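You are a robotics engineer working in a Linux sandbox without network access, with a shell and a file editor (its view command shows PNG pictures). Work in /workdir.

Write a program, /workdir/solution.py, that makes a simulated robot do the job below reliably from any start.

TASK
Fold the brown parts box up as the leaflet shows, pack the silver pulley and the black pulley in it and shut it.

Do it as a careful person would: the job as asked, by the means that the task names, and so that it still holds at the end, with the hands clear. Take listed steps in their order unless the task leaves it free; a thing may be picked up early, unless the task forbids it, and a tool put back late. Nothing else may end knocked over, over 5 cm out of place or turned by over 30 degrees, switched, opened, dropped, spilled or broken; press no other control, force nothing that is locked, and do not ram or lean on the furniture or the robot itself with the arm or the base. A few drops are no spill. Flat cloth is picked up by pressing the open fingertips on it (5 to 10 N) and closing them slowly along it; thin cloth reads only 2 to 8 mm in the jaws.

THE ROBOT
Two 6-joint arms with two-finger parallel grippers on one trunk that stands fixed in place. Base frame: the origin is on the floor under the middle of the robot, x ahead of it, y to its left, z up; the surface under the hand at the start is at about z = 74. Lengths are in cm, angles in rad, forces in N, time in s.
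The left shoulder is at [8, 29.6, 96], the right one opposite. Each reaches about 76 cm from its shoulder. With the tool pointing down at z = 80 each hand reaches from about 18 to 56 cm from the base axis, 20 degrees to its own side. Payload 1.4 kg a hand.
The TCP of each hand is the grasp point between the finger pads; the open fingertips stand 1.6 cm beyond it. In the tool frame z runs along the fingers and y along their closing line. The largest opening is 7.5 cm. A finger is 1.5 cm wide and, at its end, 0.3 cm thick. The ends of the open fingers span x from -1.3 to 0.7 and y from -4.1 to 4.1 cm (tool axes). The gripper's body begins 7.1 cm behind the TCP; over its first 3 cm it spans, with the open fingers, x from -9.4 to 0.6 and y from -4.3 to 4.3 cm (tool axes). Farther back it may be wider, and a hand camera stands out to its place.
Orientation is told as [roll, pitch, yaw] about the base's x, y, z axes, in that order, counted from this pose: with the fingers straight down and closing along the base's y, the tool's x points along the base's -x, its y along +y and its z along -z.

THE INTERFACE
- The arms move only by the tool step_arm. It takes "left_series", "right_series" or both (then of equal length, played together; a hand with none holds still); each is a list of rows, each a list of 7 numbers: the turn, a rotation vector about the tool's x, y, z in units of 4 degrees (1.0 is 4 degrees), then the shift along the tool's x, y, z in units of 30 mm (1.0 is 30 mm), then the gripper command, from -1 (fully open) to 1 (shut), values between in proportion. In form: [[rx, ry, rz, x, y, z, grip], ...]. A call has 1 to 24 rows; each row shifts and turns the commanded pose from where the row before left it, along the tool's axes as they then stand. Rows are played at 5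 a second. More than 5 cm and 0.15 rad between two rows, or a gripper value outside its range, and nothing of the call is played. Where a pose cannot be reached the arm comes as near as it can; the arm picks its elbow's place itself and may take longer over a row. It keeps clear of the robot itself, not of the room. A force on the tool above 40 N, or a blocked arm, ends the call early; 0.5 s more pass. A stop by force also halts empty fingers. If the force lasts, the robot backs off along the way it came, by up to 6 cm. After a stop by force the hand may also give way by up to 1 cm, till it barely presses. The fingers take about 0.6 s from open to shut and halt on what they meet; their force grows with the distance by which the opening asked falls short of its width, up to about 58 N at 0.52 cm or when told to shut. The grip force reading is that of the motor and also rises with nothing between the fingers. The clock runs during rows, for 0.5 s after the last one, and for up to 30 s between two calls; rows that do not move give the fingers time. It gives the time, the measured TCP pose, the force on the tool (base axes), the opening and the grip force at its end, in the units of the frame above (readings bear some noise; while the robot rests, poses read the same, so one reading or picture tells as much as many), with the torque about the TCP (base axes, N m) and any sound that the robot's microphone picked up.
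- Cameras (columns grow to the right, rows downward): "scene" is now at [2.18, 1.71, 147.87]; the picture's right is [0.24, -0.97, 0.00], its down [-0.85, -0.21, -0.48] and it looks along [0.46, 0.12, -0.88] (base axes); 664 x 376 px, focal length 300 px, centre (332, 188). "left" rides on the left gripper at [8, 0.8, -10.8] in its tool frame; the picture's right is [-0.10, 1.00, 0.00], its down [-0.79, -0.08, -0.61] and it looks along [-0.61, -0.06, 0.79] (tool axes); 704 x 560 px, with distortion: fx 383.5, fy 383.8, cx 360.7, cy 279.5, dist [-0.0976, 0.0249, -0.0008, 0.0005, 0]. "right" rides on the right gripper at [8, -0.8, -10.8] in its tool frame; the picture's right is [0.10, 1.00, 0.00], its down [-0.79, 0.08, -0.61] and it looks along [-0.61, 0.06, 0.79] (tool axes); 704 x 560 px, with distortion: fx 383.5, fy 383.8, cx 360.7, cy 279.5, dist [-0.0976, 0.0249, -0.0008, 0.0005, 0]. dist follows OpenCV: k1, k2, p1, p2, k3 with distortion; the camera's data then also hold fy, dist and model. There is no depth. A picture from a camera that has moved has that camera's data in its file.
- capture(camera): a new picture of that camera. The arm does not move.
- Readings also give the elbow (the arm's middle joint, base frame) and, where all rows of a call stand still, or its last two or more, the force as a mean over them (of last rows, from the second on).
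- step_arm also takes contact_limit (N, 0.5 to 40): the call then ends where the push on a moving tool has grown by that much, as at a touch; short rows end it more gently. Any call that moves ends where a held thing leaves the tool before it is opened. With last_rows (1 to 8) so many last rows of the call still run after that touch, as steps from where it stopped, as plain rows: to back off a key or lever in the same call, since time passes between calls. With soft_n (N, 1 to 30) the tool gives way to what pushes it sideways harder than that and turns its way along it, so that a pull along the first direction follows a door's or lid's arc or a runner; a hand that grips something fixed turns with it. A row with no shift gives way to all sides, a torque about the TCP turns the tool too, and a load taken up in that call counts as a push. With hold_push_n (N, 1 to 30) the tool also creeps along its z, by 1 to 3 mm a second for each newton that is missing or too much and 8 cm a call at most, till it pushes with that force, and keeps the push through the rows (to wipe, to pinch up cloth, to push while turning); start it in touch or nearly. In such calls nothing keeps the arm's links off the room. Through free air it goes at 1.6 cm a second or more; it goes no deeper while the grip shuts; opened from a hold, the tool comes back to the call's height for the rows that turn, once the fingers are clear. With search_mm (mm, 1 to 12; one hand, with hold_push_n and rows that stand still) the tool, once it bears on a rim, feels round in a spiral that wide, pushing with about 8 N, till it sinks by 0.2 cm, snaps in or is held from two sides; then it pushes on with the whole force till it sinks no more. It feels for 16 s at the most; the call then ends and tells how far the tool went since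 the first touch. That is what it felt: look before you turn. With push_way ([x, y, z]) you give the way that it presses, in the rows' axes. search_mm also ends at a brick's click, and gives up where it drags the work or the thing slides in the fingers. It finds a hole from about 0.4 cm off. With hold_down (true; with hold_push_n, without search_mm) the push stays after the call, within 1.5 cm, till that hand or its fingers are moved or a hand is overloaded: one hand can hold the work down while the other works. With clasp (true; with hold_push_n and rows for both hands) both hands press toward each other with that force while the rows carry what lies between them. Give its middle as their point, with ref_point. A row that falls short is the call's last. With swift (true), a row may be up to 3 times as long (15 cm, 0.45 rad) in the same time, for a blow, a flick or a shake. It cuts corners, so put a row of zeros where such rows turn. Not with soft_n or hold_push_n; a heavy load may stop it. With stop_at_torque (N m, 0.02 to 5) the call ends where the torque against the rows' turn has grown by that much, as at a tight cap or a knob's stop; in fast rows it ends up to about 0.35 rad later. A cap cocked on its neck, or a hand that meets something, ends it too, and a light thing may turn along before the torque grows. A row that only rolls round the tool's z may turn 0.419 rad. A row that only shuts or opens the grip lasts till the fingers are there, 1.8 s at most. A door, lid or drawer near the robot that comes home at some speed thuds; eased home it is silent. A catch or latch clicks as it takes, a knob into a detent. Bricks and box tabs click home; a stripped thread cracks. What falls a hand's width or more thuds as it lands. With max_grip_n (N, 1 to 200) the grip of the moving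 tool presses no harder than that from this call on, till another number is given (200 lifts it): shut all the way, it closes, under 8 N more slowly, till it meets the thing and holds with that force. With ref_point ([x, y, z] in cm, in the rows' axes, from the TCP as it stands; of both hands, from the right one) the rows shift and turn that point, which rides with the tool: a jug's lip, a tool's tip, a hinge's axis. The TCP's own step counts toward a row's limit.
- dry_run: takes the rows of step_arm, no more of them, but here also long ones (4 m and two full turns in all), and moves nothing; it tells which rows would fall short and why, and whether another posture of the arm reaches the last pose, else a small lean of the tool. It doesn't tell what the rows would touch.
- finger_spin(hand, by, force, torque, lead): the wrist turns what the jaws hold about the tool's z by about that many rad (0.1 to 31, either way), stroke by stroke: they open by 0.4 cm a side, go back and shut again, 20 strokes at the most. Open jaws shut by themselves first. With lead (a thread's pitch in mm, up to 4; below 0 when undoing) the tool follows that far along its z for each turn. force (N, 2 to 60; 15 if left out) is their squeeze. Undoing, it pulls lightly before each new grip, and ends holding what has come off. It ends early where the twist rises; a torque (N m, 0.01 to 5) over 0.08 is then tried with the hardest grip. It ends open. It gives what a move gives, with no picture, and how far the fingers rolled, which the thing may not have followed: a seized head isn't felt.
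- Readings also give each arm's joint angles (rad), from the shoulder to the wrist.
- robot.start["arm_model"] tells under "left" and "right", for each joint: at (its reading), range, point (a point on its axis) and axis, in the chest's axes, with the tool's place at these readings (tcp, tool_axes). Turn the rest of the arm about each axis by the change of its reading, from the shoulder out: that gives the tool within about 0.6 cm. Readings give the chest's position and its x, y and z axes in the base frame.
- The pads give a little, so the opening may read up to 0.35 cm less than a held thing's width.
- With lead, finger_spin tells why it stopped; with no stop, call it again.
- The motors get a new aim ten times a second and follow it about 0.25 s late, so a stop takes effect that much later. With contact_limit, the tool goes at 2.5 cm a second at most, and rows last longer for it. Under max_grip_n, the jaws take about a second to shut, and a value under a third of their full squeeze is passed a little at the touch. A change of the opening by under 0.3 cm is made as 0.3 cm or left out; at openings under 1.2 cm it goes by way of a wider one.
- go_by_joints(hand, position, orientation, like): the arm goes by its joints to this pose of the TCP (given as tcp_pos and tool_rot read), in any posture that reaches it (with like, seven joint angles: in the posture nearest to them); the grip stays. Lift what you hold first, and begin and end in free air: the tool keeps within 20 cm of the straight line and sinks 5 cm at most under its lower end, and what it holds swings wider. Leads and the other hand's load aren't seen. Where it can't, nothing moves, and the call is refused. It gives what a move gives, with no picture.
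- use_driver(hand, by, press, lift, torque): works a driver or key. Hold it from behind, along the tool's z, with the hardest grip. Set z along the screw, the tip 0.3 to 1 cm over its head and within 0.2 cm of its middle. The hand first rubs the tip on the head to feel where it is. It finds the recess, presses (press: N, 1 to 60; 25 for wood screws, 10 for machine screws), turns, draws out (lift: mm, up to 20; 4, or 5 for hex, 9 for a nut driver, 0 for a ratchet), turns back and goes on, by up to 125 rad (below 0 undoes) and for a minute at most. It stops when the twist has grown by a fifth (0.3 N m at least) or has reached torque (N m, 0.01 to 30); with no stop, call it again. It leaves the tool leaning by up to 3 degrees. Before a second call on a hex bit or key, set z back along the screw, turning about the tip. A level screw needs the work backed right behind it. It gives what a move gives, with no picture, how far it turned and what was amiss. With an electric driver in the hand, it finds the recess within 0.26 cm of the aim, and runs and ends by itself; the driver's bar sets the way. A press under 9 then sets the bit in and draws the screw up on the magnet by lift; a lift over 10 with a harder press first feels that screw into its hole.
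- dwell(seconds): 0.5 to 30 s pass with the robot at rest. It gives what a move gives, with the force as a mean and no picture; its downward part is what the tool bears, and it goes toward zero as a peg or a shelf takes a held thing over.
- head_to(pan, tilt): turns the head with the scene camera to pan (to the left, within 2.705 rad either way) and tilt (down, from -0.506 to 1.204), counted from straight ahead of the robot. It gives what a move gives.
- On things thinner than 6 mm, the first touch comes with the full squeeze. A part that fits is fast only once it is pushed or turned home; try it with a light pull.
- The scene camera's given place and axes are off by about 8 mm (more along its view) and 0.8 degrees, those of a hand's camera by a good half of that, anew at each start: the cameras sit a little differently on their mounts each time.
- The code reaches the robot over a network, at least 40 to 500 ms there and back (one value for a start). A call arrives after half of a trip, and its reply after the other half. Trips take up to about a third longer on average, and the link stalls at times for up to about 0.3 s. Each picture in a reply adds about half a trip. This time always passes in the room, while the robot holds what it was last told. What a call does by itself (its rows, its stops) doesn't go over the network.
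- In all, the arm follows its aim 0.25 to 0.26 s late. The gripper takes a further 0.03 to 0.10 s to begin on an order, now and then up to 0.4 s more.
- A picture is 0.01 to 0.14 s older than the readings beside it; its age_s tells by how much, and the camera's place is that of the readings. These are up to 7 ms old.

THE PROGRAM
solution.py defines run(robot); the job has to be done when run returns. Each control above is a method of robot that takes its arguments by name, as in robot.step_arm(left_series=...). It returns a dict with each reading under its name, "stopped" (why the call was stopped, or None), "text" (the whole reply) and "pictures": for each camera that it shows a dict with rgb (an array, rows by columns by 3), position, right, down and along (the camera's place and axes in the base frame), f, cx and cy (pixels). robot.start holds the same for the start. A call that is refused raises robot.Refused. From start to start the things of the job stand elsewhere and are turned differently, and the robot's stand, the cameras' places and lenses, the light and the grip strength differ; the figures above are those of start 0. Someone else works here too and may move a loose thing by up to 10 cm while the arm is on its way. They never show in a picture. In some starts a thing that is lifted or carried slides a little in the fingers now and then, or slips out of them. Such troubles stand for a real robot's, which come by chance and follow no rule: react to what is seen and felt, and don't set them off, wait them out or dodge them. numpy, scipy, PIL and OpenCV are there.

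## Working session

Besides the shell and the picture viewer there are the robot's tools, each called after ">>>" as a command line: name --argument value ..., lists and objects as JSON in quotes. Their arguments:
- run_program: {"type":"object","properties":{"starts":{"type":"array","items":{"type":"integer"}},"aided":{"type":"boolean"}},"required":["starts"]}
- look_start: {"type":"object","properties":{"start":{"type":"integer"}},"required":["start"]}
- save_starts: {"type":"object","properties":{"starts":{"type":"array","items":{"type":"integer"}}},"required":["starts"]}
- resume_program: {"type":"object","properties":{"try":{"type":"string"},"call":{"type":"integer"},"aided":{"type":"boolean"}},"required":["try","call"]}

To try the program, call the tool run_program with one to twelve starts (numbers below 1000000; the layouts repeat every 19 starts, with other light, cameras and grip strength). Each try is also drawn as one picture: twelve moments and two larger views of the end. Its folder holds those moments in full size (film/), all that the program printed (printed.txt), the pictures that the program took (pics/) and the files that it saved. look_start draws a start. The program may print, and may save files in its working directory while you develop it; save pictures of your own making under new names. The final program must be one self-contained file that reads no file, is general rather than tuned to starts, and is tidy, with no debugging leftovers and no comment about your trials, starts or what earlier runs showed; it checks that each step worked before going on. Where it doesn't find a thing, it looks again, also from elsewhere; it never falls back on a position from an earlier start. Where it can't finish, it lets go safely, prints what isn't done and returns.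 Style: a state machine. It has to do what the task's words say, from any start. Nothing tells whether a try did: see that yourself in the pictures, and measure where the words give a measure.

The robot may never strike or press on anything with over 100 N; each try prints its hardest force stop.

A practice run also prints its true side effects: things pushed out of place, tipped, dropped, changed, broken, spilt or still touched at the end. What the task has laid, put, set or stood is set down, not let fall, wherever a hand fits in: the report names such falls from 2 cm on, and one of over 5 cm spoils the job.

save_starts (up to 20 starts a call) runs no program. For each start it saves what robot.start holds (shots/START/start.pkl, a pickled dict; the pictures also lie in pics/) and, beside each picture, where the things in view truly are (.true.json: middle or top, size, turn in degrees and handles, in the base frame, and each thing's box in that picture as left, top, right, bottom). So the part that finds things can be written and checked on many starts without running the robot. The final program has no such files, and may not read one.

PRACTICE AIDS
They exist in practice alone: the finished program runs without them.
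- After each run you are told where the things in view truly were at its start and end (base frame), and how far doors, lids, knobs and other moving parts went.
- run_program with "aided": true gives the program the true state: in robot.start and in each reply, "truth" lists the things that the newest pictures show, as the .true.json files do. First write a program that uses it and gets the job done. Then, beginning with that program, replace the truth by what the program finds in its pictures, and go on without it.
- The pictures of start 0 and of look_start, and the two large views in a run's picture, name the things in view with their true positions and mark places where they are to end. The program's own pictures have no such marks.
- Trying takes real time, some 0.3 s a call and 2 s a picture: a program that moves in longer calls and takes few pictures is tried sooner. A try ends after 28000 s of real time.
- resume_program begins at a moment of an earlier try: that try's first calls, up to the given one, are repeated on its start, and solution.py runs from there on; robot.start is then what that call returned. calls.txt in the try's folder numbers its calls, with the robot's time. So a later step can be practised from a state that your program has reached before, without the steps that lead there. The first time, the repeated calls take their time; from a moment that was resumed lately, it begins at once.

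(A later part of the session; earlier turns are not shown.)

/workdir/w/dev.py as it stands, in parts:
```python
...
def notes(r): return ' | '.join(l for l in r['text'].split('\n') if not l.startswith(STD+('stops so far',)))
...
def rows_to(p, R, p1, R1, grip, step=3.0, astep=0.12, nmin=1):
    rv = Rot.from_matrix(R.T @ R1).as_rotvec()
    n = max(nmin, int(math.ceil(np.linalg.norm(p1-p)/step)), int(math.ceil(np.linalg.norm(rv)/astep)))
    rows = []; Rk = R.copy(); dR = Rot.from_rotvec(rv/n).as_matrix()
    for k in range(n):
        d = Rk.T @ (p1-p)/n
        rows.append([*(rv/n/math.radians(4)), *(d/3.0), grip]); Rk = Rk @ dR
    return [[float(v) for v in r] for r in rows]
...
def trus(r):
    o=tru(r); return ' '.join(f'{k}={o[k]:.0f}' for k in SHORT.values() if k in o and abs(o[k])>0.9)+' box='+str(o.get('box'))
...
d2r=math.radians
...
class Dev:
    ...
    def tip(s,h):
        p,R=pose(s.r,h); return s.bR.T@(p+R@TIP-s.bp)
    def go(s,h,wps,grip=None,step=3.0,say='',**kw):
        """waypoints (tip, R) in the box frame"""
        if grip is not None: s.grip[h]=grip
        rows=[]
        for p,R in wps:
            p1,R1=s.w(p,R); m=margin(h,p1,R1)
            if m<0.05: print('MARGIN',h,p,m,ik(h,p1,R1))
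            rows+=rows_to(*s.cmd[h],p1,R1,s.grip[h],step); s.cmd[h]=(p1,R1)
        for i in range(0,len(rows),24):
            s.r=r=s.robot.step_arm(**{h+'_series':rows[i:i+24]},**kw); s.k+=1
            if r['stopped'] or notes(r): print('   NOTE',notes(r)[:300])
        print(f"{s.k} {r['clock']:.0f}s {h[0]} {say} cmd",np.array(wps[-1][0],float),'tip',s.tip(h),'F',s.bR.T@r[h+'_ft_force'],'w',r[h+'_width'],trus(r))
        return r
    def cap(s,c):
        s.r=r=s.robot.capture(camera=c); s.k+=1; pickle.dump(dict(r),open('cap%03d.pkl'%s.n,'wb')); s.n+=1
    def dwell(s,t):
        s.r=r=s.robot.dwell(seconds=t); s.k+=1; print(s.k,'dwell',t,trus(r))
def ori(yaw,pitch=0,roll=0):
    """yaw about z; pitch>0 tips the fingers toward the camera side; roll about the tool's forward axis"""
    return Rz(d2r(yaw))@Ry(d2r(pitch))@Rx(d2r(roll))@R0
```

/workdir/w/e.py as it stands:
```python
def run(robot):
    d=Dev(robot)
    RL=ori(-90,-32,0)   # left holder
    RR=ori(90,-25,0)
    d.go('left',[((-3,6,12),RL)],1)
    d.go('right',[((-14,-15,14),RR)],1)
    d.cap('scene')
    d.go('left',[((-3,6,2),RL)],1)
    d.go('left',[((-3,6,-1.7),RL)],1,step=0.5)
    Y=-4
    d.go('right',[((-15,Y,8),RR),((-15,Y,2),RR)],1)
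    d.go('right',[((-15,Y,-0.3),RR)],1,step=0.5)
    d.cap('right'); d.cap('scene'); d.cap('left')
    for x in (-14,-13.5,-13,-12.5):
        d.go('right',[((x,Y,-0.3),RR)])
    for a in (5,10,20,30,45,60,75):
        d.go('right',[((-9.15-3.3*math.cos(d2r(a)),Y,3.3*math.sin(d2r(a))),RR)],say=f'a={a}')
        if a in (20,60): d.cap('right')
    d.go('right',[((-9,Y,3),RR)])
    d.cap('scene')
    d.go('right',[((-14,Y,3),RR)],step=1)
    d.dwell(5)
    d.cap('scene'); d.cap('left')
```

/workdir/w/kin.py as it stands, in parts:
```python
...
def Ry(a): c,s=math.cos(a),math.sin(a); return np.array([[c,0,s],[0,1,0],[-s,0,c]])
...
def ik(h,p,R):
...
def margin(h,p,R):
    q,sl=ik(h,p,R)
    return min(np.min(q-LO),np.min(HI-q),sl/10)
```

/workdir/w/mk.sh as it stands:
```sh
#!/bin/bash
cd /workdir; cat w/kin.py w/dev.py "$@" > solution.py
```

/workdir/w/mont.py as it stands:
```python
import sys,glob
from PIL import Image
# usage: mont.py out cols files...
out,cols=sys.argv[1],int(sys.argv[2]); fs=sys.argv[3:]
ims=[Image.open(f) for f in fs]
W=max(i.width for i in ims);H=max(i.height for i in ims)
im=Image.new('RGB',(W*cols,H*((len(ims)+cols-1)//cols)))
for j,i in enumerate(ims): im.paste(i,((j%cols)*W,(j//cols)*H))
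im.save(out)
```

>>> run_program --starts '[8]' --aided true

```text
start 8: the program ran to its end; ended at 31 s after 29 calls; force stops 0; side effects: pk box is still touched; picture: runs/005_start8/film.png
truly, at the start (base frame, cm): brown parts box middle [34.2, 10.2, 74.1], turned -3.0 degrees; silver pulley middle [35.8, -18.1, 75.3], turned -16.0 degrees; brown parts box inside top [34.2, 10.4, 74.3], turned -3.0 degrees; black pulley middle [26.7, -26.0, 75.3], turned 138.0 degrees; brown parts box inner wall middle [33.5, -4.5, 74.1], turned to 0.0 degrees (shut 90.0, open 0.0); brown parts box wall top middle [33.6, -2.2, 74.1], turned to 0.0 degrees (shut 90.0, open 0.0); brown parts box left side middle [23.1, 10.7, 74.1], turned to 0.0 degrees (shut 90.0, open 0.0); brown parts box left front ear middle [22.7, 0.4, 74.1], turned to 0.0 degrees (shut 90.0, open 0.0); brown parts box front wall middle [33.7, 0.1, 74.1], turned to -0.0 degrees (shut 90.0, open 0.0); brown parts box left back ear middle [23.6, 20.7, 74.1], turned to 0.0 degrees (shut 90.0, open 0.0); brown parts box back wall middle [34.6, 20.3, 74.1], turned to -0.0 degrees (shut 90.0, open 0.0); brown parts box right front ear middle [44.8, -0.5, 74.1], turned to 0.0 degrees (shut 90.0, open 0.0); brown parts box right side middle [45.3, 9.7, 74.1], turned to 0.0 degrees (shut 90.0, open 0.0); brown parts box left lid wing middle [24.9, 30.6, 74.1], turned to 0.0 degrees (shut 90.0, open 0.0); brown parts box right back ear middle [45.7, 19.7, 74.1], turned to 0.0 degrees (shut 90.0, open 0.0); brown parts box lid middle [35.1, 29.9, 74.1], turned to 0.0 degrees (shut 90.0, open 0.0)
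truly, at the end (base frame, cm): brown parts box middle [34.4, 9.9, 74.1], turned -2.0 degrees; silver pulley middle [35.8, -18.1, 75.3], turned -16.0 degrees; brown parts box inside top [34.4, 10.0, 74.3], turned -2.0 degrees; brown parts box back wall middle [34.8, 20.0, 74.1], turned to 0.0 degrees (shut 90.0, open 0.0); brown parts box left back ear middle [23.7, 20.3, 74.2], turned to 0.0 degrees (shut 90.0, open 0.0); brown parts box left side middle [23.3, 10.3, 74.2], turned to 0.0 degrees (shut 90.0, open 0.0); brown parts box left front ear middle [22.9, 0.1, 74.2], turned to -0.0 degrees (shut 90.0, open 0.0); brown parts box lid middle [35.2, 29.6, 74.2], turned to -0.0 degrees (shut 90.0, open 0.0); brown parts box right back ear middle [45.9, 19.5, 74.2], turned to 0.0 degrees (shut 90.0, open 0.0); brown parts box left lid wing middle [25.0, 30.2, 74.2], turned to 0.0 degrees (shut 90.0, open 0.0); brown parts box right side middle [45.5, 9.4, 74.2], turned to 0.0 degrees (shut 90.0, open 0.0); brown parts box front wall middle [34.0, -0.3, 74.2], turned to -0.0 degrees (shut 90.0, open 0.0); brown parts box right lid wing middle [45.4, 29.4, 74.2], turned to -0.0 degrees (shut 90.0, open 0.0); brown parts box wall top middle [33.9, -2.5, 74.2], turned to -0.0 degrees (shut 90.0, open 0.0); brown parts box inner wall middle [33.8, -4.8, 74.2], turned to -0.0 degrees (shut 90.0, open 0.0); brown parts box lid flap middle [35.6, 38.7, 74.2], turned to -0.0 degrees (shut 90.0, open 0.0)
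truly, parts that move: brown parts box inner wall turns from 90 (shut) to 0 (open) degrees: 0 at the start, 0 to 0 on the way, -0 at the end; brown parts box wall top turns from 90 (shut) to 0 (open) degrees: 0 at the start, 0 to 0 on the way, -0 at the end; brown parts box left side turns from 90 (shut) to 0 (open) degrees: 0 at the start, 0 to 0 on the way, 0 at the end; brown parts box left front ear turns from 90 (shut) to 0 (open) degrees: 0 at the start, 0 to 0 on the way, -0 at the end; brown parts box front wall turns from 90 (shut) to 0 (open) degrees: -0 at the start, -0 to -0 on the way, -0 at the end; brown parts box left back ear turns from 90 (shut) to 0 (open) degrees: 0 at the start, 0 to 0 on the way, 0 at the end; brown parts box back wall turns from 90 (shut) to 0 (open) degrees: -0 at the start, -0 to -0 on the way, 0 at the end; brown parts box right front ear turns from 90 (shut) to 0 (open) degrees: 0 at the start, 0 to 0 on the way, -0 at the end
p [-14.02 -15.06  14.09] F [-0.18 -2.21  0.  ] w 0.0  box=(34.2, 10.2, 74.1, -3.0, 0)
4 8s l  cmd [-3.  6.  2.] tip [-2.9   6.    2.45] F [ 0.8  -0.06  1.7 ] w 0.0  box=(34.2, 10.2, 74.1, -3.0, 0)
5 11s l  cmd [-3.   6.  -1.7] tip [-2.87  5.89  0.49] F [-6.7   7.46 27.5 ] w 0.0  box=(34.2, 10.2, 74.1, -3.0, 0)
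   NOTE right hand out of reach, approached as far as the arm can: row 6 (row 6: the arm would meet the robot's body; short by 0.8 cm and 0.0 rad)
6 12s r  cmd [-15.  -4.   2.] tip [-14.92  -3.82   6.  ] F [0.88 0.35 1.5 ] w 0.0  box=(34.2, 10.1, 74.1, -2.0, 0)
   NOTE right hand out of reach, approached as far as the arm can: row 1 (row 1: the arm would meet the robot's body; short by 0.4 cm and 0.0 rad)
7 13s r  cmd [-15.   -4.   -0.3] tip [-14.94  -3.82   6.  ] F [0.37 0.52 1.2 ] w 0.0  box=(34.2, 10.1, 74.1, -2.0, 0)
11 14s r  cmd [-14.   -4.   -0.3] tip [-14.2   -4.14   5.76] F [ 0.36  0.72 -1.3 ] w 0.0  box=(34.2, 10.1, 74.1, -2.0, 0)
12 15s r  cmd [-13.5  -4.   -0.3] tip [-13.55  -4.01   5.87] F [-0.45 -1.02  1.  ] w 0.0  box=(34.2, 10.1, 74.1, -2.0, 0)
13 16s r  cmd [-13.   -4.   -0.3] tip [-13.2   -4.03   5.77] F [-1.85 -1.1  -0.5 ] w 0.0  box=(34.3, 10.1, 74.1, -2.0, 0)
14 17s r  cmd [-12.5  -4.   -0.3] tip [-12.61  -3.99   5.81] F [-0.75 -0.94  0.2 ] w 0.0  box=(34.3, 10.1, 74.1, -2.0, 0)
15 18s r a=5 cmd [-12.44  -4.     0.29] tip [-12.49  -4.11   6.01] F [ 0.76  0.84 -0.8 ] w 0.0  box=(34.3, 10.1, 74.1, -2.0, 0)
16 18s r a=10 cmd [-12.4   -4.     0.57] tip [-12.46  -4.12   6.22] F [-0.35 -0.92 -0.6 ] w 0.0  box=(34.3, 10.1, 74.1, -2.0, 0)
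17 19s r a=20 cmd [-12.25  -4.     1.13] tip [-12.32  -4.09   6.74] F [-0.61  0.17 -0.5 ] w 0.0  box=(34.3, 10.0, 74.1, -2.0, 0)
19 20s r a=30 cmd [-12.01  -4.     1.65] tip [-12.04  -4.1    7.28] F [-0.72  0.36 -1.3 ] w 0.0  box=(34.3, 10.0, 74.1, -2.0, 0)
20 21s r a=45 cmd [-11.48  -4.     2.33] tip [-11.54  -4.13   8.02] F [-0.8  -0.04 -1.  ] w 0.0  box=(34.3, 10.0, 74.1, -2.0, 0)
21 22s r a=60 cmd [-10.8   -4.     2.86] tip [-10.92  -4.11   8.42] F [-0.3  -0.02 -1.3 ] w 0.0  box=(34.3, 10.0, 74.1, -2.0, 0)
23 23s r a=75 cmd [-10.    -4.     3.19] tip [-10.17  -3.95   9.02] F [-0.94 -1.25  0.2 ] w 0.0  box=(34.3, 10.0, 74.1, -2.0, 0)
24 23s r  cmd [-9. -4.  3.] tip [-9.06 -3.89  9.19] F [-0.99 -0.15 -0.2 ] w 0.0  box=(34.3, 10.0, 74.1, -2.0, 0)
26 25s r  cmd [-14.  -4.   3.] tip [-13.91  -4.03   8.74] F [1.46 0.78 0.8 ] w 0.0  box=(34.3, 9.9, 74.1, -2.0, 0)
27 dwell 5  box=(34.4, 9.9, 74.1, -2.0, 0)
```

```bash
cd /workdir; python3 - <<'EOF'
s=open('w/e.py').read()
s=s.replace("(-3,6,-1.7)","(-3,6,-0.5)")
s+='''    r=robot.dry_run(right_series=[[0,0,0,0,0,-1,1],[0,0,0,-5,0,0,1],[0,0,0,2,0,0,1]]); print(r)
'''
open('w/e.py','w').write(s)
EOF
w/mk.sh w/e.py
```

```text
(no output)
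```

>>> run_program --starts '[11]' --aided true

```text
start 11: the program ran to its end; ended at 30 s after 30 calls; force stops 0; side effects: pk box is still touched; picture: runs/006_start11/film.png
truly, at the start (base frame, cm): brown parts box middle [47.7, 7.2, 74.1], turned 7.0 degrees; silver pulley middle [63.7, -22.3, 75.3], turned -145.0 degrees; brown parts box inside top [47.7, 7.3, 74.3], turned 7.0 degrees; black pulley middle [45.5, -20.2, 75.3], turned -8.0 degrees; brown parts box left front ear middle [38.0, -4.3, 74.1], turned to 0.0 degrees (shut 90.0, open 0.0); brown parts box lid flap middle [44.3, 35.9, 74.1], turned to 0.0 degrees (shut 90.0, open 0.0); brown parts box left lid wing middle [35.2, 25.8, 74.1], turned to 0.0 degrees (shut 90.0, open 0.0); brown parts box inner wall middle [49.5, -7.4, 74.1], turned to 0.0 degrees (shut 90.0, open 0.0); brown parts box wall top middle [49.2, -5.2, 74.1], turned to 0.0 degrees (shut 90.0, open 0.0); brown parts box front wall middle [49.0, -2.9, 74.1], turned to -0.0 degrees (shut 90.0, open 0.0); brown parts box lid middle [45.4, 26.8, 74.1], turned to 0.0 degrees (shut 90.0, open 0.0); brown parts box left side middle [36.7, 5.8, 74.1], turned to 0.0 degrees (shut 90.0, open 0.0); brown parts box left back ear middle [35.5, 15.8, 74.1], turned to 0.0 degrees (shut 90.0, open 0.0); brown parts box right lid wing middle [55.4, 28.2, 74.1], turned to 0.0 degrees (shut 90.0, open 0.0); brown parts box back wall middle [46.5, 17.2, 74.1], turned to -0.0 degrees (shut 90.0, open 0.0); brown parts box right front ear middle [60.0, -1.7, 74.1], turned to 0.0 degrees (shut 90.0, open 0.0)
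truly, at the end (base frame, cm): brown parts box middle [47.8, 7.1, 74.1], turned 7.0 degrees; silver pulley middle [63.7, -22.3, 75.3], turned -145.0 degrees; brown parts box inside top [47.8, 7.3, 74.3], turned 7.0 degrees; black pulley middle [45.5, -20.2, 75.3], turned -8.0 degrees; brown parts box back wall middle [46.6, 17.2, 74.1], turned to 0.0 degrees (shut 90.0, open 0.0); brown parts box left side middle [36.8, 5.8, 74.1], turned to 0.0 degrees (shut 90.0, open 0.0); brown parts box left front ear middle [38.0, -4.4, 74.2], turned to -0.0 degrees (shut 90.0, open 0.0); brown parts box left back ear middle [35.6, 15.7, 74.2], turned to 0.0 degrees (shut 90.0, open 0.0); brown parts box lid middle [45.4, 26.7, 74.2], turned to -0.0 degrees (shut 90.0, open 0.0); brown parts box right back ear middle [57.6, 18.4, 74.2], turned to 0.0 degrees (shut 90.0, open 0.0); brown parts box left lid wing middle [35.3, 25.7, 74.1], turned to 0.0 degrees (shut 90.0, open 0.0); brown parts box front wall middle [49.0, -3.0, 74.2], turned to -0.0 degrees (shut 90.0, open 0.0); brown parts box right side middle [58.8, 8.4, 74.2], turned to 0.0 degrees (shut 90.0, open 0.0); brown parts box wall top middle [49.3, -5.2, 74.2], turned to -0.0 degrees (shut 90.0, open 0.0); brown parts box inner wall middle [49.6, -7.5, 74.2], turned to -0.0 degrees (shut 90.0, open 0.0); brown parts box right lid wing middle [55.5, 28.2, 74.2], turned to -0.0 degrees (shut 90.0, open 0.0)
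truly, parts that move: brown parts box left front ear turns from 90 (shut) to 0 (open) degrees: 0 at the start, 0 to 0 on the way, -0 at the end; brown parts box lid flap turns from 90 (shut) to 0 (open) degrees: 0 at the start, 0 to 0 on the way, 0 at the end; brown parts box left lid wing turns from 90 (shut) to 0 (open) degrees: 0 at the start, 0 to 0 on the way, 0 at the end; brown parts box inner wall turns from 90 (shut) to 0 (open) degrees: 0 at the start, 0 to 0 on the way, -0 at the end; brown parts box wall top turns from 90 (shut) to 0 (open) degrees: 0 at the start, 0 to 0 on the way, -0 at the end; brown parts box front wall turns from 90 (shut) to 0 (open) degrees: -0 at the start, -0 to -0 on the way, -0 at the end; brown parts box lid turns from 90 (shut) to 0 (open) degrees: 0 at the start, 0 to 0 on the way, -0 at the end; brown parts box left side turns from 90 (shut) to 0 (open) degrees: 0 at the start, 0 to 0 on the way, 0 at the end
, 'size': [5.0, 5.0, 2.6], 'yaw': -8.0, 'tilt': 0, 'foot_top_z': [74.0, 76.6]}, {'name': 'brown parts box back wall', 'centre': [46.6, 17.2, 74.1], 'moves': 'turns', 'axis': [0.99, 0.12, 0.0], 'pivot': [46.8, 15.2, 74.1], 'now': 0.0, 'shut_open': [90.0, 0.0]}, {'name': 'brown parts box left side', 'centre': [36.8, 5.8, 74.1], 'moves': 'turns', 'axis': [-0.12, 0.99, 0.0], 'pivot': [38.7, 6.0, 74.1], 'now': 0.0, 'shut_open': [90.0, 0.0]}, {'name': 'brown parts box left front ear', 'centre': [38.0, -4.4, 74.2], 'handles': [[39.1, -6.1, 74.2]], 'moves': 'turns', 'axis': [-0.99, -0.12, 0.0], 'pivot': [37.7, -2.0, 74.2], 'now': -0.0, 'shut_open': [90.0, 0.0]}, {'name': 'brown parts box left back ear', 'centre': [35.6, 15.7, 74.2], 'handles': [[36.2, 17.4, 74.2]], 'moves': 'turns', 'axis': [0.99, 0.12, 0.0], 'pivot': [35.8, 13.5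, 74.1], 'now': 0.0, 'shut_open': [90.0, 0.0]}, {'name': 'brown parts box lid', 'centre': [45.4, 26.7, 74.2], 'moves': 'turns', 'axis': [0.99, 0.12, 0.0], 'pivot': [46.4, 19.1, 74.2], 'now': -0.0, 'shut_open': [90.0, 0.0]}, {'name': 'brown parts box right back ear', 'centre': [57.6, 18.4, 74.2], 'handles': [[57.0, 20.0, 74.2]], 'moves': 'turns', 'axis': [0.99, 0.12, 0.0], 'pivot': [58.0, 16.2, 74.1], 'now': 0.0, 'shut_open': [90.0, 0.0]}, {'name': 'brown parts box left lid wing', 'centre': [35.3, 25.7, 74.1], 'handles': [[34.4, 26.4, 74.1]], 'moves': 'turns', 'axis': [-0.12, 0.99, 0.0], 'pivot': [36.8, 25.6, 74.1], 'now': 0.0, 'shut_open': [90.0, 0.0]}, {'name': 'brown parts box front wall', 'centre': [49.0, -3.0, 74.2], 'moves': 'turns', 'axis': [-0.99, -0.12, 0.0], 'pivot': [48.8, -1.0, 74.2], 'now': -0.0, 'shut_open': [90.0, 0.0]}, {'name': 'brown parts box right side', 'centre': [58.8, 8.4, 74.2], 'moves': 'turns', 'axis': [0.12, -0.99, 0.0], 'pivot': [56.9, 8.2, 74.1], 'now': 0.0, 'shut_open': [90.0, 0.0]}, {'name': 'brown parts box wall top', 'centre': [49.3, -5.2, 74.2], 'moves': 'turns', 'axis': [-0.99, -0.12, 0.0], 'pivot': [49.3, -4.9, 74.2], 'now': -0.0, 'shut_open': [90.0, 0.0]}, {'name': 'brown parts box inner wall', 'centre': [49.6, -7.5, 74.2], 'handles': [[49.7, -8.6, 74.2]], 'moves': 'turns', 'axis': [-0.99, -0.12, 0.0], 'pivot': [49.4, -5.5, 74.2], 'now': -0.0, 'shut_open': [90.0, 0.0]}, {'name': 'brown parts box right lid wing', 'centre': [55.5, 28.2, 74.2], 'handles': [[56.2, 29.1, 74.2]], 'moves': 'turns', 'axis': [0.12, -0.99, 0.0], 'pivot': [54.1, 27.7, 74.2], 'now': -0.0, 'shut_open': [90.0, 0.0]}], 'pictures': {}}
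```

```bash
cd /workdir; cut -c1-260 runs/006_start11/printed.txt | head -24; tail -1 runs/006_start11/printed.txt | cut -c1-900; python3 w/mont.py w/a.png 2 $(ls runs/006_start11/pics/*_right.png | sed -n '2,3p') $(ls runs/006_start11/pics/*_scene.png | sed -n '3,4p')
```

```text
1 3s l  cmd [-3.  6. 12.] tip [-3.18  6.2  12.11] F [-4.07  2.11 -0.7 ] w 0.0  box=(47.7, 7.2, 74.1, 7.0, 0)
2 7s r  cmd [-14. -15.  14.] tip [-13.91 -15.19  14.18] F [-2.52  0.01 -1.  ] w 0.0  box=(47.7, 7.2, 74.1, 7.0, 0)
4 8s l  cmd [-3.  6.  2.] tip [-2.82  6.04  2.33] F [-0.2   0.02  0.7 ] w 0.0  box=(47.7, 7.2, 74.1, 7.0, 0)
5 10s l  cmd [-3.   6.  -0.5] tip [-2.87  6.    0.76] F [-1.33  1.47  6.9 ] w 0.0  box=(47.7, 7.2, 74.1, 7.0, 0)
6 12s r  cmd [-15.  -4.   2.] tip [-15.01  -3.99   2.29] F [-0.31 -0.06  0.1 ] w 0.0  box=(47.8, 7.2, 74.1, 7.0, 0)
7 13s r  cmd [-15.   -4.   -0.3] tip [-14.92  -3.82   0.19] F [-1.16 -1.27  4.1 ] w 0.0  box=(47.8, 7.1, 74.1, 7.0, 0)
11 14s r  cmd [-14.   -4.   -0.3] tip [-14.74  -3.97   0.2 ] F [-3.68 -2.07  3.2 ] w 0.0  box=(47.8, 7.1, 74.1, 7.0, 0)
12 15s r  cmd [-13.5  -4.   -0.3] tip [-14.69  -3.98   0.22] F [-5.42 -2.26  4.8 ] w 0.0  box=(47.8, 7.1, 74.1, 7.0, 0)
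13 16s r  cmd [-13.   -4.   -0.3] tip [-14.67  -4.     0.21] F [-4.41 -1.47  5.9 ] w 0.0  box=(47.8, 7.1, 74.1, 7.0, 0)
14 17s r  cmd [-12.5  -4.   -0.3] tip [-14.61  -4.01   0.21] F [-6.08 -2.78  5.9 ] w 0.0  box=(47.8, 7.1, 74.1, 7.0, 0)
15 17s r a=5 cmd [-12.44  -4.     0.29] tip [-13.16  -3.88   0.5 ] F [-1.71  0.01  0.3 ] w 0.0  box=(47.8, 7.1, 74.1, 7.0, 0)
16 18s r a=10 cmd [-12.4   -4.     0.57] tip [-12.8   -3.86   0.58] F [-0.27 -0.57  0.3 ] w 0.0  box=(47.8, 7.1, 74.1, 7.0, 0)
17 19s r a=20 cmd [-12.25  -4.     1.13] tip [-12.61  -3.87   0.82] F [-0.74 -0.31 -1.7 ] w 0.0  box=(47.8, 7.1, 74.1, 7.0, 0)
19 20s r a=30 cmd [-12.01  -4.     1.65] tip [-12.37  -3.98   1.18] F [-1.27  0.36 -2.3 ] w 0.0  box=(47.8, 7.1, 74.1, 7.0, 0)
20 20s r a=45 cmd [-11.48  -4.     2.33] tip [-11.86  -4.02   1.91] F [-2.77 -2.08  0.  ] w 0.0  box=(47.8, 7.1, 74.1, 7.0, 0)
21 21s r a=60 cmd [-10.8   -4.     2.86] tip [-11.01  -3.84   2.71] F [-0.77 -1.32  0.  ] w 0.0  box=(47.8, 7.1, 74.1, 7.0, 0)
23 22s r a=75 cmd [-10.    -4.     3.19] tip [-10.09  -3.88   3.36] F [-2.84 -0.16 -0.6 ] w 0.0  box=(47.8, 7.1, 74.1, 7.0, 0)
24 23s r  cmd [-9. -4.  3.] tip [-9.15 -3.94  3.06] F [-4.35 -2.59 -0.3 ] w 0.0  box=(47.8, 7.1, 74.1, 7.0, 0)
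26 25s r  cmd [-14.  -4.   3.] tip [-14.01  -4.02   2.8 ] F [ 2.97  2.05 -0.5 ] w 0.0  box=(47.8, 7.1, 74.1, 7.0, 0)
27 dwell 5  box=(47.8, 7.1, 74.1, 7.0, 0)
{'stopped': None, 'text': 'right hand would fall short: row 2 (row 2: the arm would meet the other arm; short by 1.8 cm and 0.0 rad; another posture of the arm reaches the last pose)', 'right hand would fall short': 'row 2 (row 2: the arm would meet the other 
{'stopped': None, 'text': 'right hand would fall short: row 2 (row 2: the arm would meet the other arm; short by 1.8 cm and 0.0 rad; another posture of the arm reaches the last pose)', 'right hand would fall short': 'row 2 (row 2: the arm would meet the other arm; short by 1.8 cm and 0.0 rad; another posture of the arm reaches the last pose)', 'truth': [{'name': 'brown parts box', 'centre': [47.8, 7.1, 74.1], 'size': [18.3, 16.3, 0.3], 'yaw': 7.0, 'tilt': 0, 'foot_top_z': [74.0, 74.3]}, {'name': 'silver pulley', 'centre': [63.7, -22.3, 75.3], 'size': [5.4, 5.4, 2.6], 'yaw': -145.0, 'tilt': 0, 'foot_top_z': [74.0, 76.6]}, {'name': 'brown parts box inside', 'top': [47.8, 7.3, 74.3], 'size': [15.6, 12.6], 'yaw': 7.0}, {'name': 'black pulley', 'centre': [45.5, -20.2, 75.3], 'size': [5.0, 5.0, 2.6], 'yaw': -8.0, 'tilt': 0, 'foot_top_z': [74.0, 76.6]}, {'name': 'brown parts box back wall', 'ce
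```

View /workdir/w/a.png

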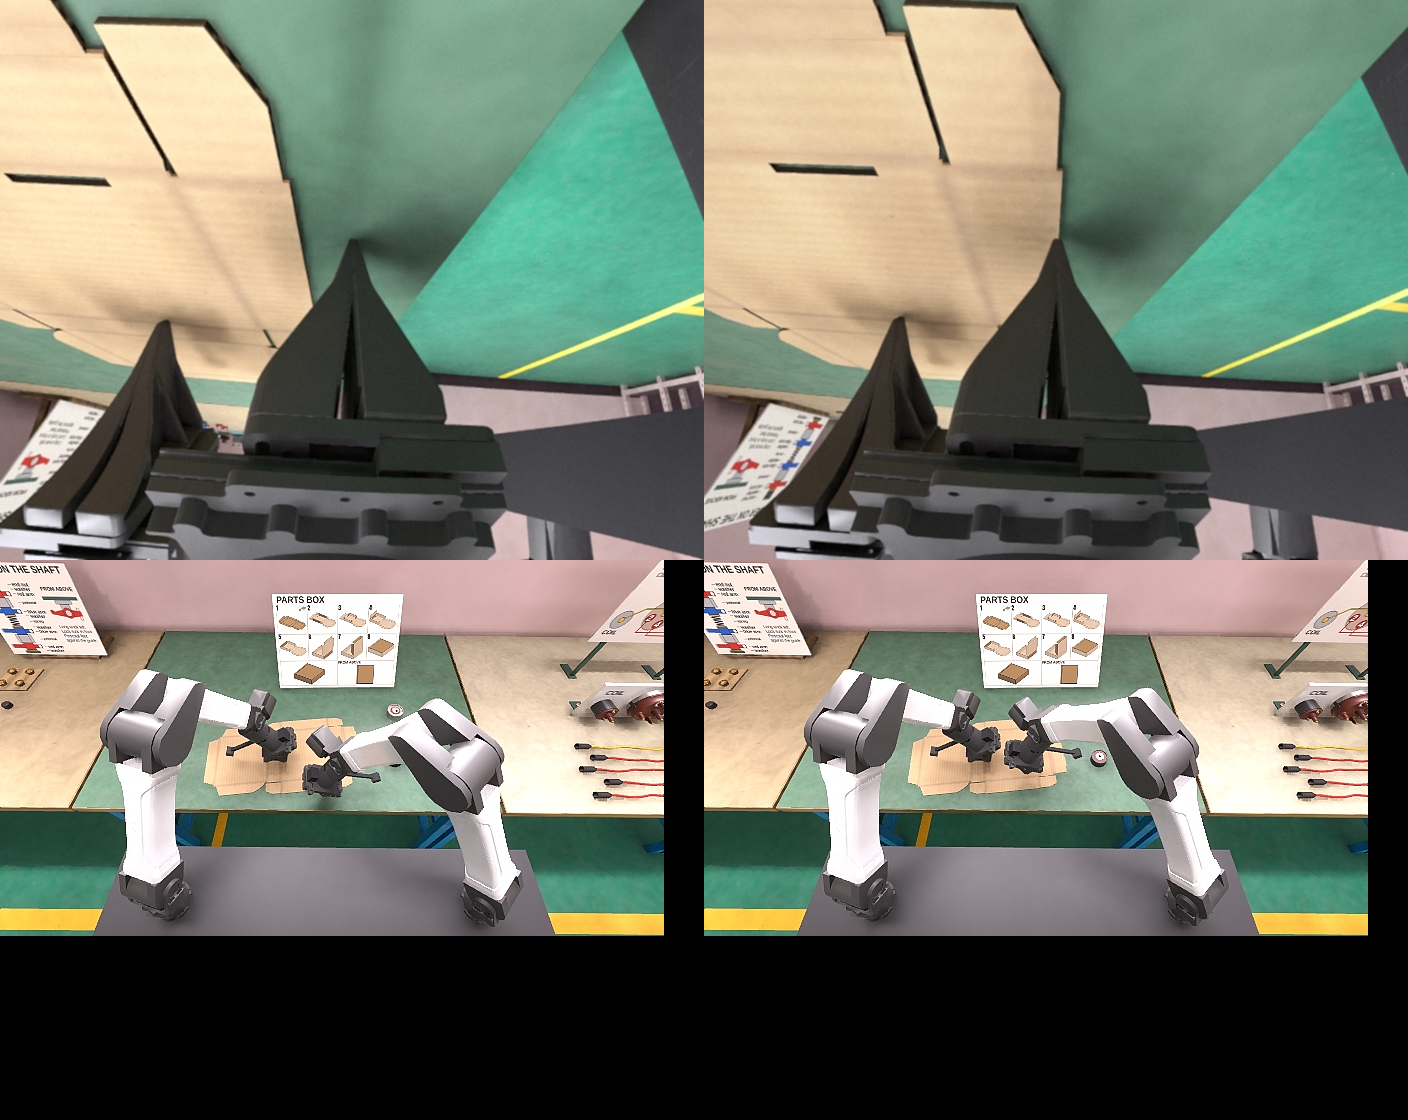

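```bash
cd /workdir; python3 - <<'EOF'
s=open('w/dev.py').read()
s=s.replace("""        print(f"{s.k} {r['clock']""","""        s.log.append((dict(s.cmd),{k:v for k,v in r.items() if k!='pictures'})); pickle.dump(s.log,open('log.pkl','wb'))
        print(f"{s.k} {r['clock']""").replace("s.n=0;","s.n=0; s.log=[];")
open('w/dev.py','w').write(s)
EOF
cat > w/e.py <<'EOF'
def run(robot):
    d=Dev(robot)
    RL=ori(-90,-32,0)   # left holder
    RR=ori(90,-25,0)
    d.go('left',[((-3,6,12),RL)],1)
    d.go('right',[((-14,-15,14),RR)],1)
    d.go('left',[((-3,6,2),RL)],1)
    d.go('left',[((-3,6,-0.5),RL)],1,step=0.5)
    Y=-4
    d.go('right',[((-14,Y,8),RR),((-14,Y,2),RR)],1)
    d.go('right',[((-14,Y,-0.2),RR)],1,step=0.5)
    for x in (-13,-12,-11,-10):
        d.go('right',[((x,Y,-0.2),RR)])
    d.cap('right')
    for z in (0.3,0.6,1,1.5,2,2.5,3):
        d.go('right',[((-10,Y,z),RR)])
        if z==1.5: d.cap('right')
    d.go('right',[((-9,Y,3),RR)])
    d.cap('right')
    d.go('right',[((-14,Y,3),RR)],step=1)
    d.dwell(5)
    d.cap('right')
EOF
w/mk.sh w/e.py; cat > w/last.sh <<'EOF'
#!/bin/bash
ls -d /workdir/runs/* | tail -1
EOF
chmod +x w/last.sh
```

```text
(no output)
```

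>>> run_program --starts '[11]' --aided true

```text
start 11: the program ran to its end; ended at 30 s after 24 calls; force stops 0; side effects: pk box is still touched; picture: runs/007_start11/film.png
truly, at the start (base frame, cm): brown parts box middle [47.7, 7.2, 74.1], turned 7.0 degrees; silver pulley middle [63.7, -22.3, 75.3], turned -145.0 degrees; brown parts box inside top [47.7, 7.3, 74.3], turned 7.0 degrees; black pulley middle [45.5, -20.2, 75.3], turned -8.0 degrees; brown parts box left front ear middle [38.0, -4.3, 74.1], turned to 0.0 degrees (shut 90.0, open 0.0); brown parts box lid flap middle [44.3, 35.9, 74.1], turned to 0.0 degrees (shut 90.0, open 0.0); brown parts box left lid wing middle [35.2, 25.8, 74.1], turned to 0.0 degrees (shut 90.0, open 0.0); brown parts box inner wall middle [49.5, -7.4, 74.1], turned to 0.0 degrees (shut 90.0, open 0.0); brown parts box wall top middle [49.2, -5.2, 74.1], turned to 0.0 degrees (shut 90.0, open 0.0); brown parts box front wall middle [49.0, -2.9, 74.1], turned to -0.0 degrees (shut 90.0, open 0.0); brown parts box lid middle [45.4, 26.8, 74.1], turned to 0.0 degrees (shut 90.0, open 0.0); brown parts box left side middle [36.7, 5.8, 74.1], turned to 0.0 degrees (shut 90.0, open 0.0); brown parts box left back ear middle [35.5, 15.8, 74.1], turned to 0.0 degrees (shut 90.0, open 0.0); brown parts box right lid wing middle [55.4, 28.2, 74.1], turned to 0.0 degrees (shut 90.0, open 0.0); brown parts box back wall middle [46.5, 17.2, 74.1], turned to -0.0 degrees (shut 90.0, open 0.0); brown parts box right front ear middle [60.0, -1.7, 74.1], turned to 0.0 degrees (shut 90.0, open 0.0)
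truly, at the end (base frame, cm): brown parts box middle [49.0, 7.3, 74.1], turned 11.0 degrees; silver pulley middle [63.7, -22.3, 75.3], turned -145.0 degrees; brown parts box inside top [48.9, 7.5, 74.3], turned 11.0 degrees; black pulley middle [45.5, -20.2, 75.3], turned -8.0 degrees; brown parts box back wall middle [47.1, 17.2, 74.1], turned to 0.0 degrees (shut 90.0, open 0.0); brown parts box left side middle [38.1, 5.2, 74.1], turned to -0.0 degrees (shut 90.0, open 0.0); brown parts box left back ear middle [36.2, 15.1, 74.2], turned to 0.0 degrees (shut 90.0, open 0.0); brown parts box left front ear middle [40.0, -4.8, 74.2], turned to 0.1 degrees (shut 90.0, open 0.0); brown parts box lid middle [45.3, 26.7, 74.1], turned to -0.0 degrees (shut 90.0, open 0.0); brown parts box right back ear middle [58.0, 19.2, 74.2], turned to 0.0 degrees (shut 90.0, open 0.0); brown parts box left lid wing middle [35.3, 25.1, 74.2], turned to 0.0 degrees (shut 90.0, open 0.0); brown parts box right side middle [59.9, 9.3, 74.2], turned to 0.0 degrees (shut 90.0, open 0.0); brown parts box front wall middle [50.8, -2.7, 74.2], turned to 0.0 degrees (shut 90.0, open 0.0); brown parts box wall top middle [51.3, -4.9, 74.2], turned to 0.0 degrees (shut 90.0, open 0.0); brown parts box right lid wing middle [55.3, 28.8, 74.2], turned to 0.0 degrees (shut 90.0, open 0.0); brown parts box inner wall middle [51.7, -7.1, 74.2], turned to 0.0 degrees (shut 90.0, open 0.0)
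truly, parts that move: brown parts box left front ear turns from 90 (shut) to 0 (open) degrees: 0 at the start, 0 to 0.1 on the way, 0.1 at the end; brown parts box lid flap turns from 90 (shut) to 0 (open) degrees: 0 at the start, 0 to 0 on the way, 0 at the end; brown parts box left lid wing turns from 90 (shut) to 0 (open) degrees: 0 at the start, 0 to 0 on the way, 0 at the end; brown parts box inner wall turns from 90 (shut) to 0 (open) degrees: 0 at the start, 0 to 0 on the way, 0 at the end; brown parts box wall top turns from 90 (shut) to 0 (open) degrees: 0 at the start, 0 to 0 on the way, 0 at the end; brown parts box front wall turns from 90 (shut) to 0 (open) degrees: -0 at the start, -0 to -0 on the way, 0 at the end; brown parts box lid turns from 90 (shut) to 0 (open) degrees: 0 at the start, 0 to 0 on the way, -0 at the end; brown parts box left side turns from 90 (shut) to 0 (open) degrees: 0 at the start, 0 to 0 on the way, -0 at the end
1 3s l  cmd [-3.  6. 12.] tip [-3.18  6.2  12.11] F [-4.07  2.11 -0.7 ] w 0.0  box=(47.7, 7.2, 74.1, 7.0, 0)
2 7s r  cmd [-14. -15.  14.] tip [-13.89 -15.13  14.23] F [-0.07  0.21 -1.  ] w 0.0  box=(47.7, 7.2, 74.1, 7.0, 0)
3 8s l  cmd [-3.  6.  2.] tip [-2.88  5.95  2.33] F [0.82 0.1  0.4 ] w 0.0  box=(47.7, 7.2, 74.1, 7.0, 0)
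4 10s l  cmd [-3.   6.  -0.5] tip [-2.86  5.98  0.76] F [-1.75  2.13  6.  ] w 0.0  box=(47.7, 7.2, 74.1, 7.0, 0)
5 12s r  cmd [-14.  -4.   2.] tip [-13.96  -4.03   2.26] F [0.55 0.34 1.7 ] w 0.0  box=(47.8, 7.2, 74.1, 7.0, 0)
6 13s r  cmd [-14.   -4.   -0.2] tip [-13.9   -3.94   0.2 ] F [-0.87 -0.5   3.3 ] w 0.0  box=(47.8, 7.1, 74.1, 7.0, 0)
7 14s r  cmd [-13.   -4.   -0.2] tip [-13.77  -4.06   0.2 ] F [-4.45 -2.58  2.8 ] w 0.0  box=(47.8, 7.1, 74.1, 7.0, 0)
8 15s r  cmd [-12.   -4.   -0.2] tip [-13.7   -4.11   0.19] F [-6.77 -2.59  3.4 ] w 0.0  box=(47.8, 7.1, 74.1, 7.0, 0)
9 15s r  cmd [-11.   -4.   -0.2] tip [-13.6   -4.12   0.23] F [-7.9  -1.95  4.3 ] w 0.0  box=(47.8, 7.1, 74.1, 7.0, 0)
10 16s r  cmd [-10.   -4.   -0.2] tip [-13.56  -4.13   0.24] F [-7.95 -1.54  5.4 ] w 0.0  box=(47.8, 7.1, 74.1, 7.0, 0)
12 17s r  cmd [-10.   -4.    0.3] tip [-11.24  -4.05   0.57] F [-3.12 -0.83  1.6 ] w 0.0  box=(49.0, 7.3, 74.1, 11.0, 0)
13 18s r  cmd [-10.   -4.    0.6] tip [-10.73  -3.93   0.69] F [-0.45 -0.35  0.4 ] w 0.0  box=(49.0, 7.3, 74.1, 11.0, 0)
14 19s r  cmd [-10.  -4.   1.] tip [-10.49  -3.97   0.74] F [-0.97 -0.49 -1.6 ] w 0.0  box=(49.0, 7.3, 74.1, 11.0, 0)
15 19s r  cmd [-10.   -4.    1.5] tip [-10.44  -4.     0.97] F [-0.42 -0.15 -1.  ] w 0.0  box=(49.0, 7.3, 74.1, 11.0, 0)
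17 20s r  cmd [-10.  -4.   2.] tip [-10.33  -3.95   1.5 ] F [-1.25 -1.16 -0.3 ] w 0.0  box=(49.0, 7.3, 74.1, 11.0, 0)
18 21s r  cmd [-10.   -4.    2.5] tip [-10.33  -3.98   2.01] F [-0.28  1.04 -1.2 ] w 0.0  box=(49.0, 7.3, 74.1, 11.0, 0)
19 22s r  cmd [-10.  -4.   3.] tip [-10.41  -4.     2.47] F [-3.1  -2.24  0.2 ] w 0.0  box=(49.0, 7.3, 74.1, 11.0, 0)
20 23s r  cmd [-9. -4.  3.] tip [-9.   -3.81  3.22] F [-3.21 -1.52  0.3 ] w 0.0  box=(49.0, 7.3, 74.1, 11.0, 0)
22 24s r  cmd [-14.  -4.   3.] tip [-14.    -4.04   2.79] F [ 2.64  2.6  -0.3 ] w 0.0  box=(49.0, 7.3, 74.1, 11.0, 0)
23 dwell 5  box=(49.0, 7.3, 74.1, 11.0, 0)
```

```bash
cd /workdir; R=$(w/last.sh); python3 - <<EOF
from PIL import Image
import glob
fs=sorted(glob.glob('$R/pics/*_right.png'))[1:3]
im=Image.new('RGB',(1600,600))
for j,f in enumerate(fs): im.paste(Image.open(f).crop((250,160,450,310)).resize((800,600),Image.LANCZOS),(j*800,0))
im.save('w/a.png')
EOF
```

```text
(no output)
```

View /workdir/w/a.png

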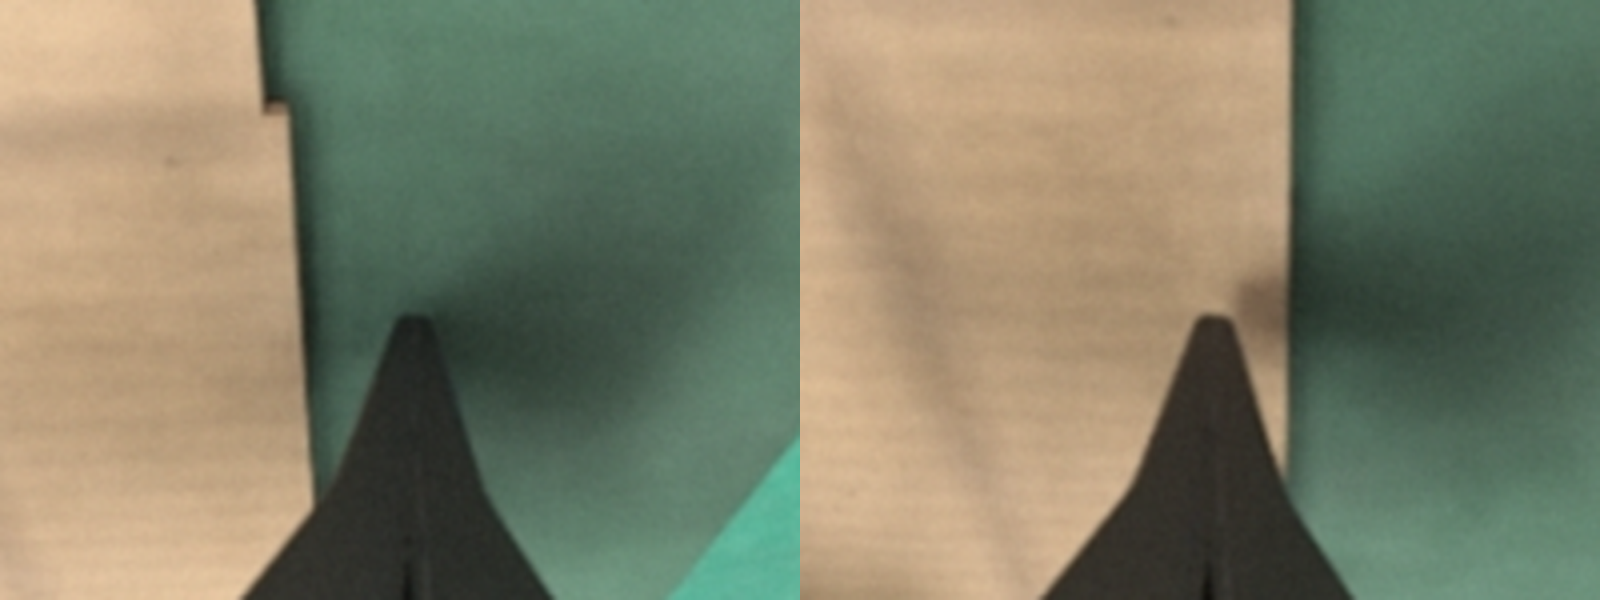

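```bash
cd /workdir; cat >> w/dev.py <<'EOF'
def g(w): return 1-2*w/7.5
def seq(d,h,items,say='',**kw):
    """one row per item (tip, R, width)"""
    rows=[]
    for p,R,w in items:
        p1,R1=d.w(p,R); rows+=rows_to(*d.cmd[h],p1,R1,g(w),4.9,0.145); d.cmd[h]=(p1,R1); d.grip[h]=g(w)
        if margin(h,p1,R1)<0.03: print('MARGIN',h,p,ik(h,p1,R1))
    for i in range(0,len(rows),24):
        d.r=r=d.robot.step_arm(**{h+'_series':rows[i:i+24]},**kw); d.k+=1
        if r['stopped'] or notes(r): print('   NOTE',notes(r)[:300])
    d.log.append((dict(d.cmd),{k:v for k,v in r.items() if k!='pictures'})); pickle.dump(d.log,open('log.pkl','wb'))
    print(f"{d.k} {r['clock']:.0f}s {h[0]} {say} cmd",np.array(p,float),'tip',d.tip(h),'F',d.bR.T@r[h+'_ft_force'],'w %.2f/%.2f'%(r[h+'_width'],w),r[h+'_gripper_force'],trus(r))
EOF
cat > w/e.py <<'EOF'
def run(robot):
    d=Dev(robot)
    RR=ori(90,-5,0); Y=0
    d.go('right',[((-10.3,Y,14),RR)],g(7))
    d.go('right',[((-10.3,Y,2),RR)])
    d.go('right',[((-10.3,Y,-1),RR)],step=0.5)
    d.cap('right')
    for w in (6.5,6,5.5,5):
        seq(d,'right',[((-6.8-w/2-(7-w)/2,Y,-1),RR,w)])
    d.cap('right')
    A=np.array([-8.3,Y,-0.9])
    for a,w in ((5,4.6),(10,4.2),(15,3.8),(20,3.4),(25,3.0),(25,2.5),(25,2),(25,1.5)):
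        R=Ry(d2r(a))@RR
        seq(d,'right',[(A+Ry(d2r(a))@[-w/2,0,0],R,w)],say=f'a={a}')
        if a in (10,20): d.cap('right')
    d.cap('right')
    seq(d,'right',[(A+[-1,0,1],RR,4)])
    seq(d,'right',[(A+[-1,0,6],RR,7)])
    d.dwell(5)
    d.cap('right')
EOF
w/mk.sh w/e.py
```

```text
(no output)
```

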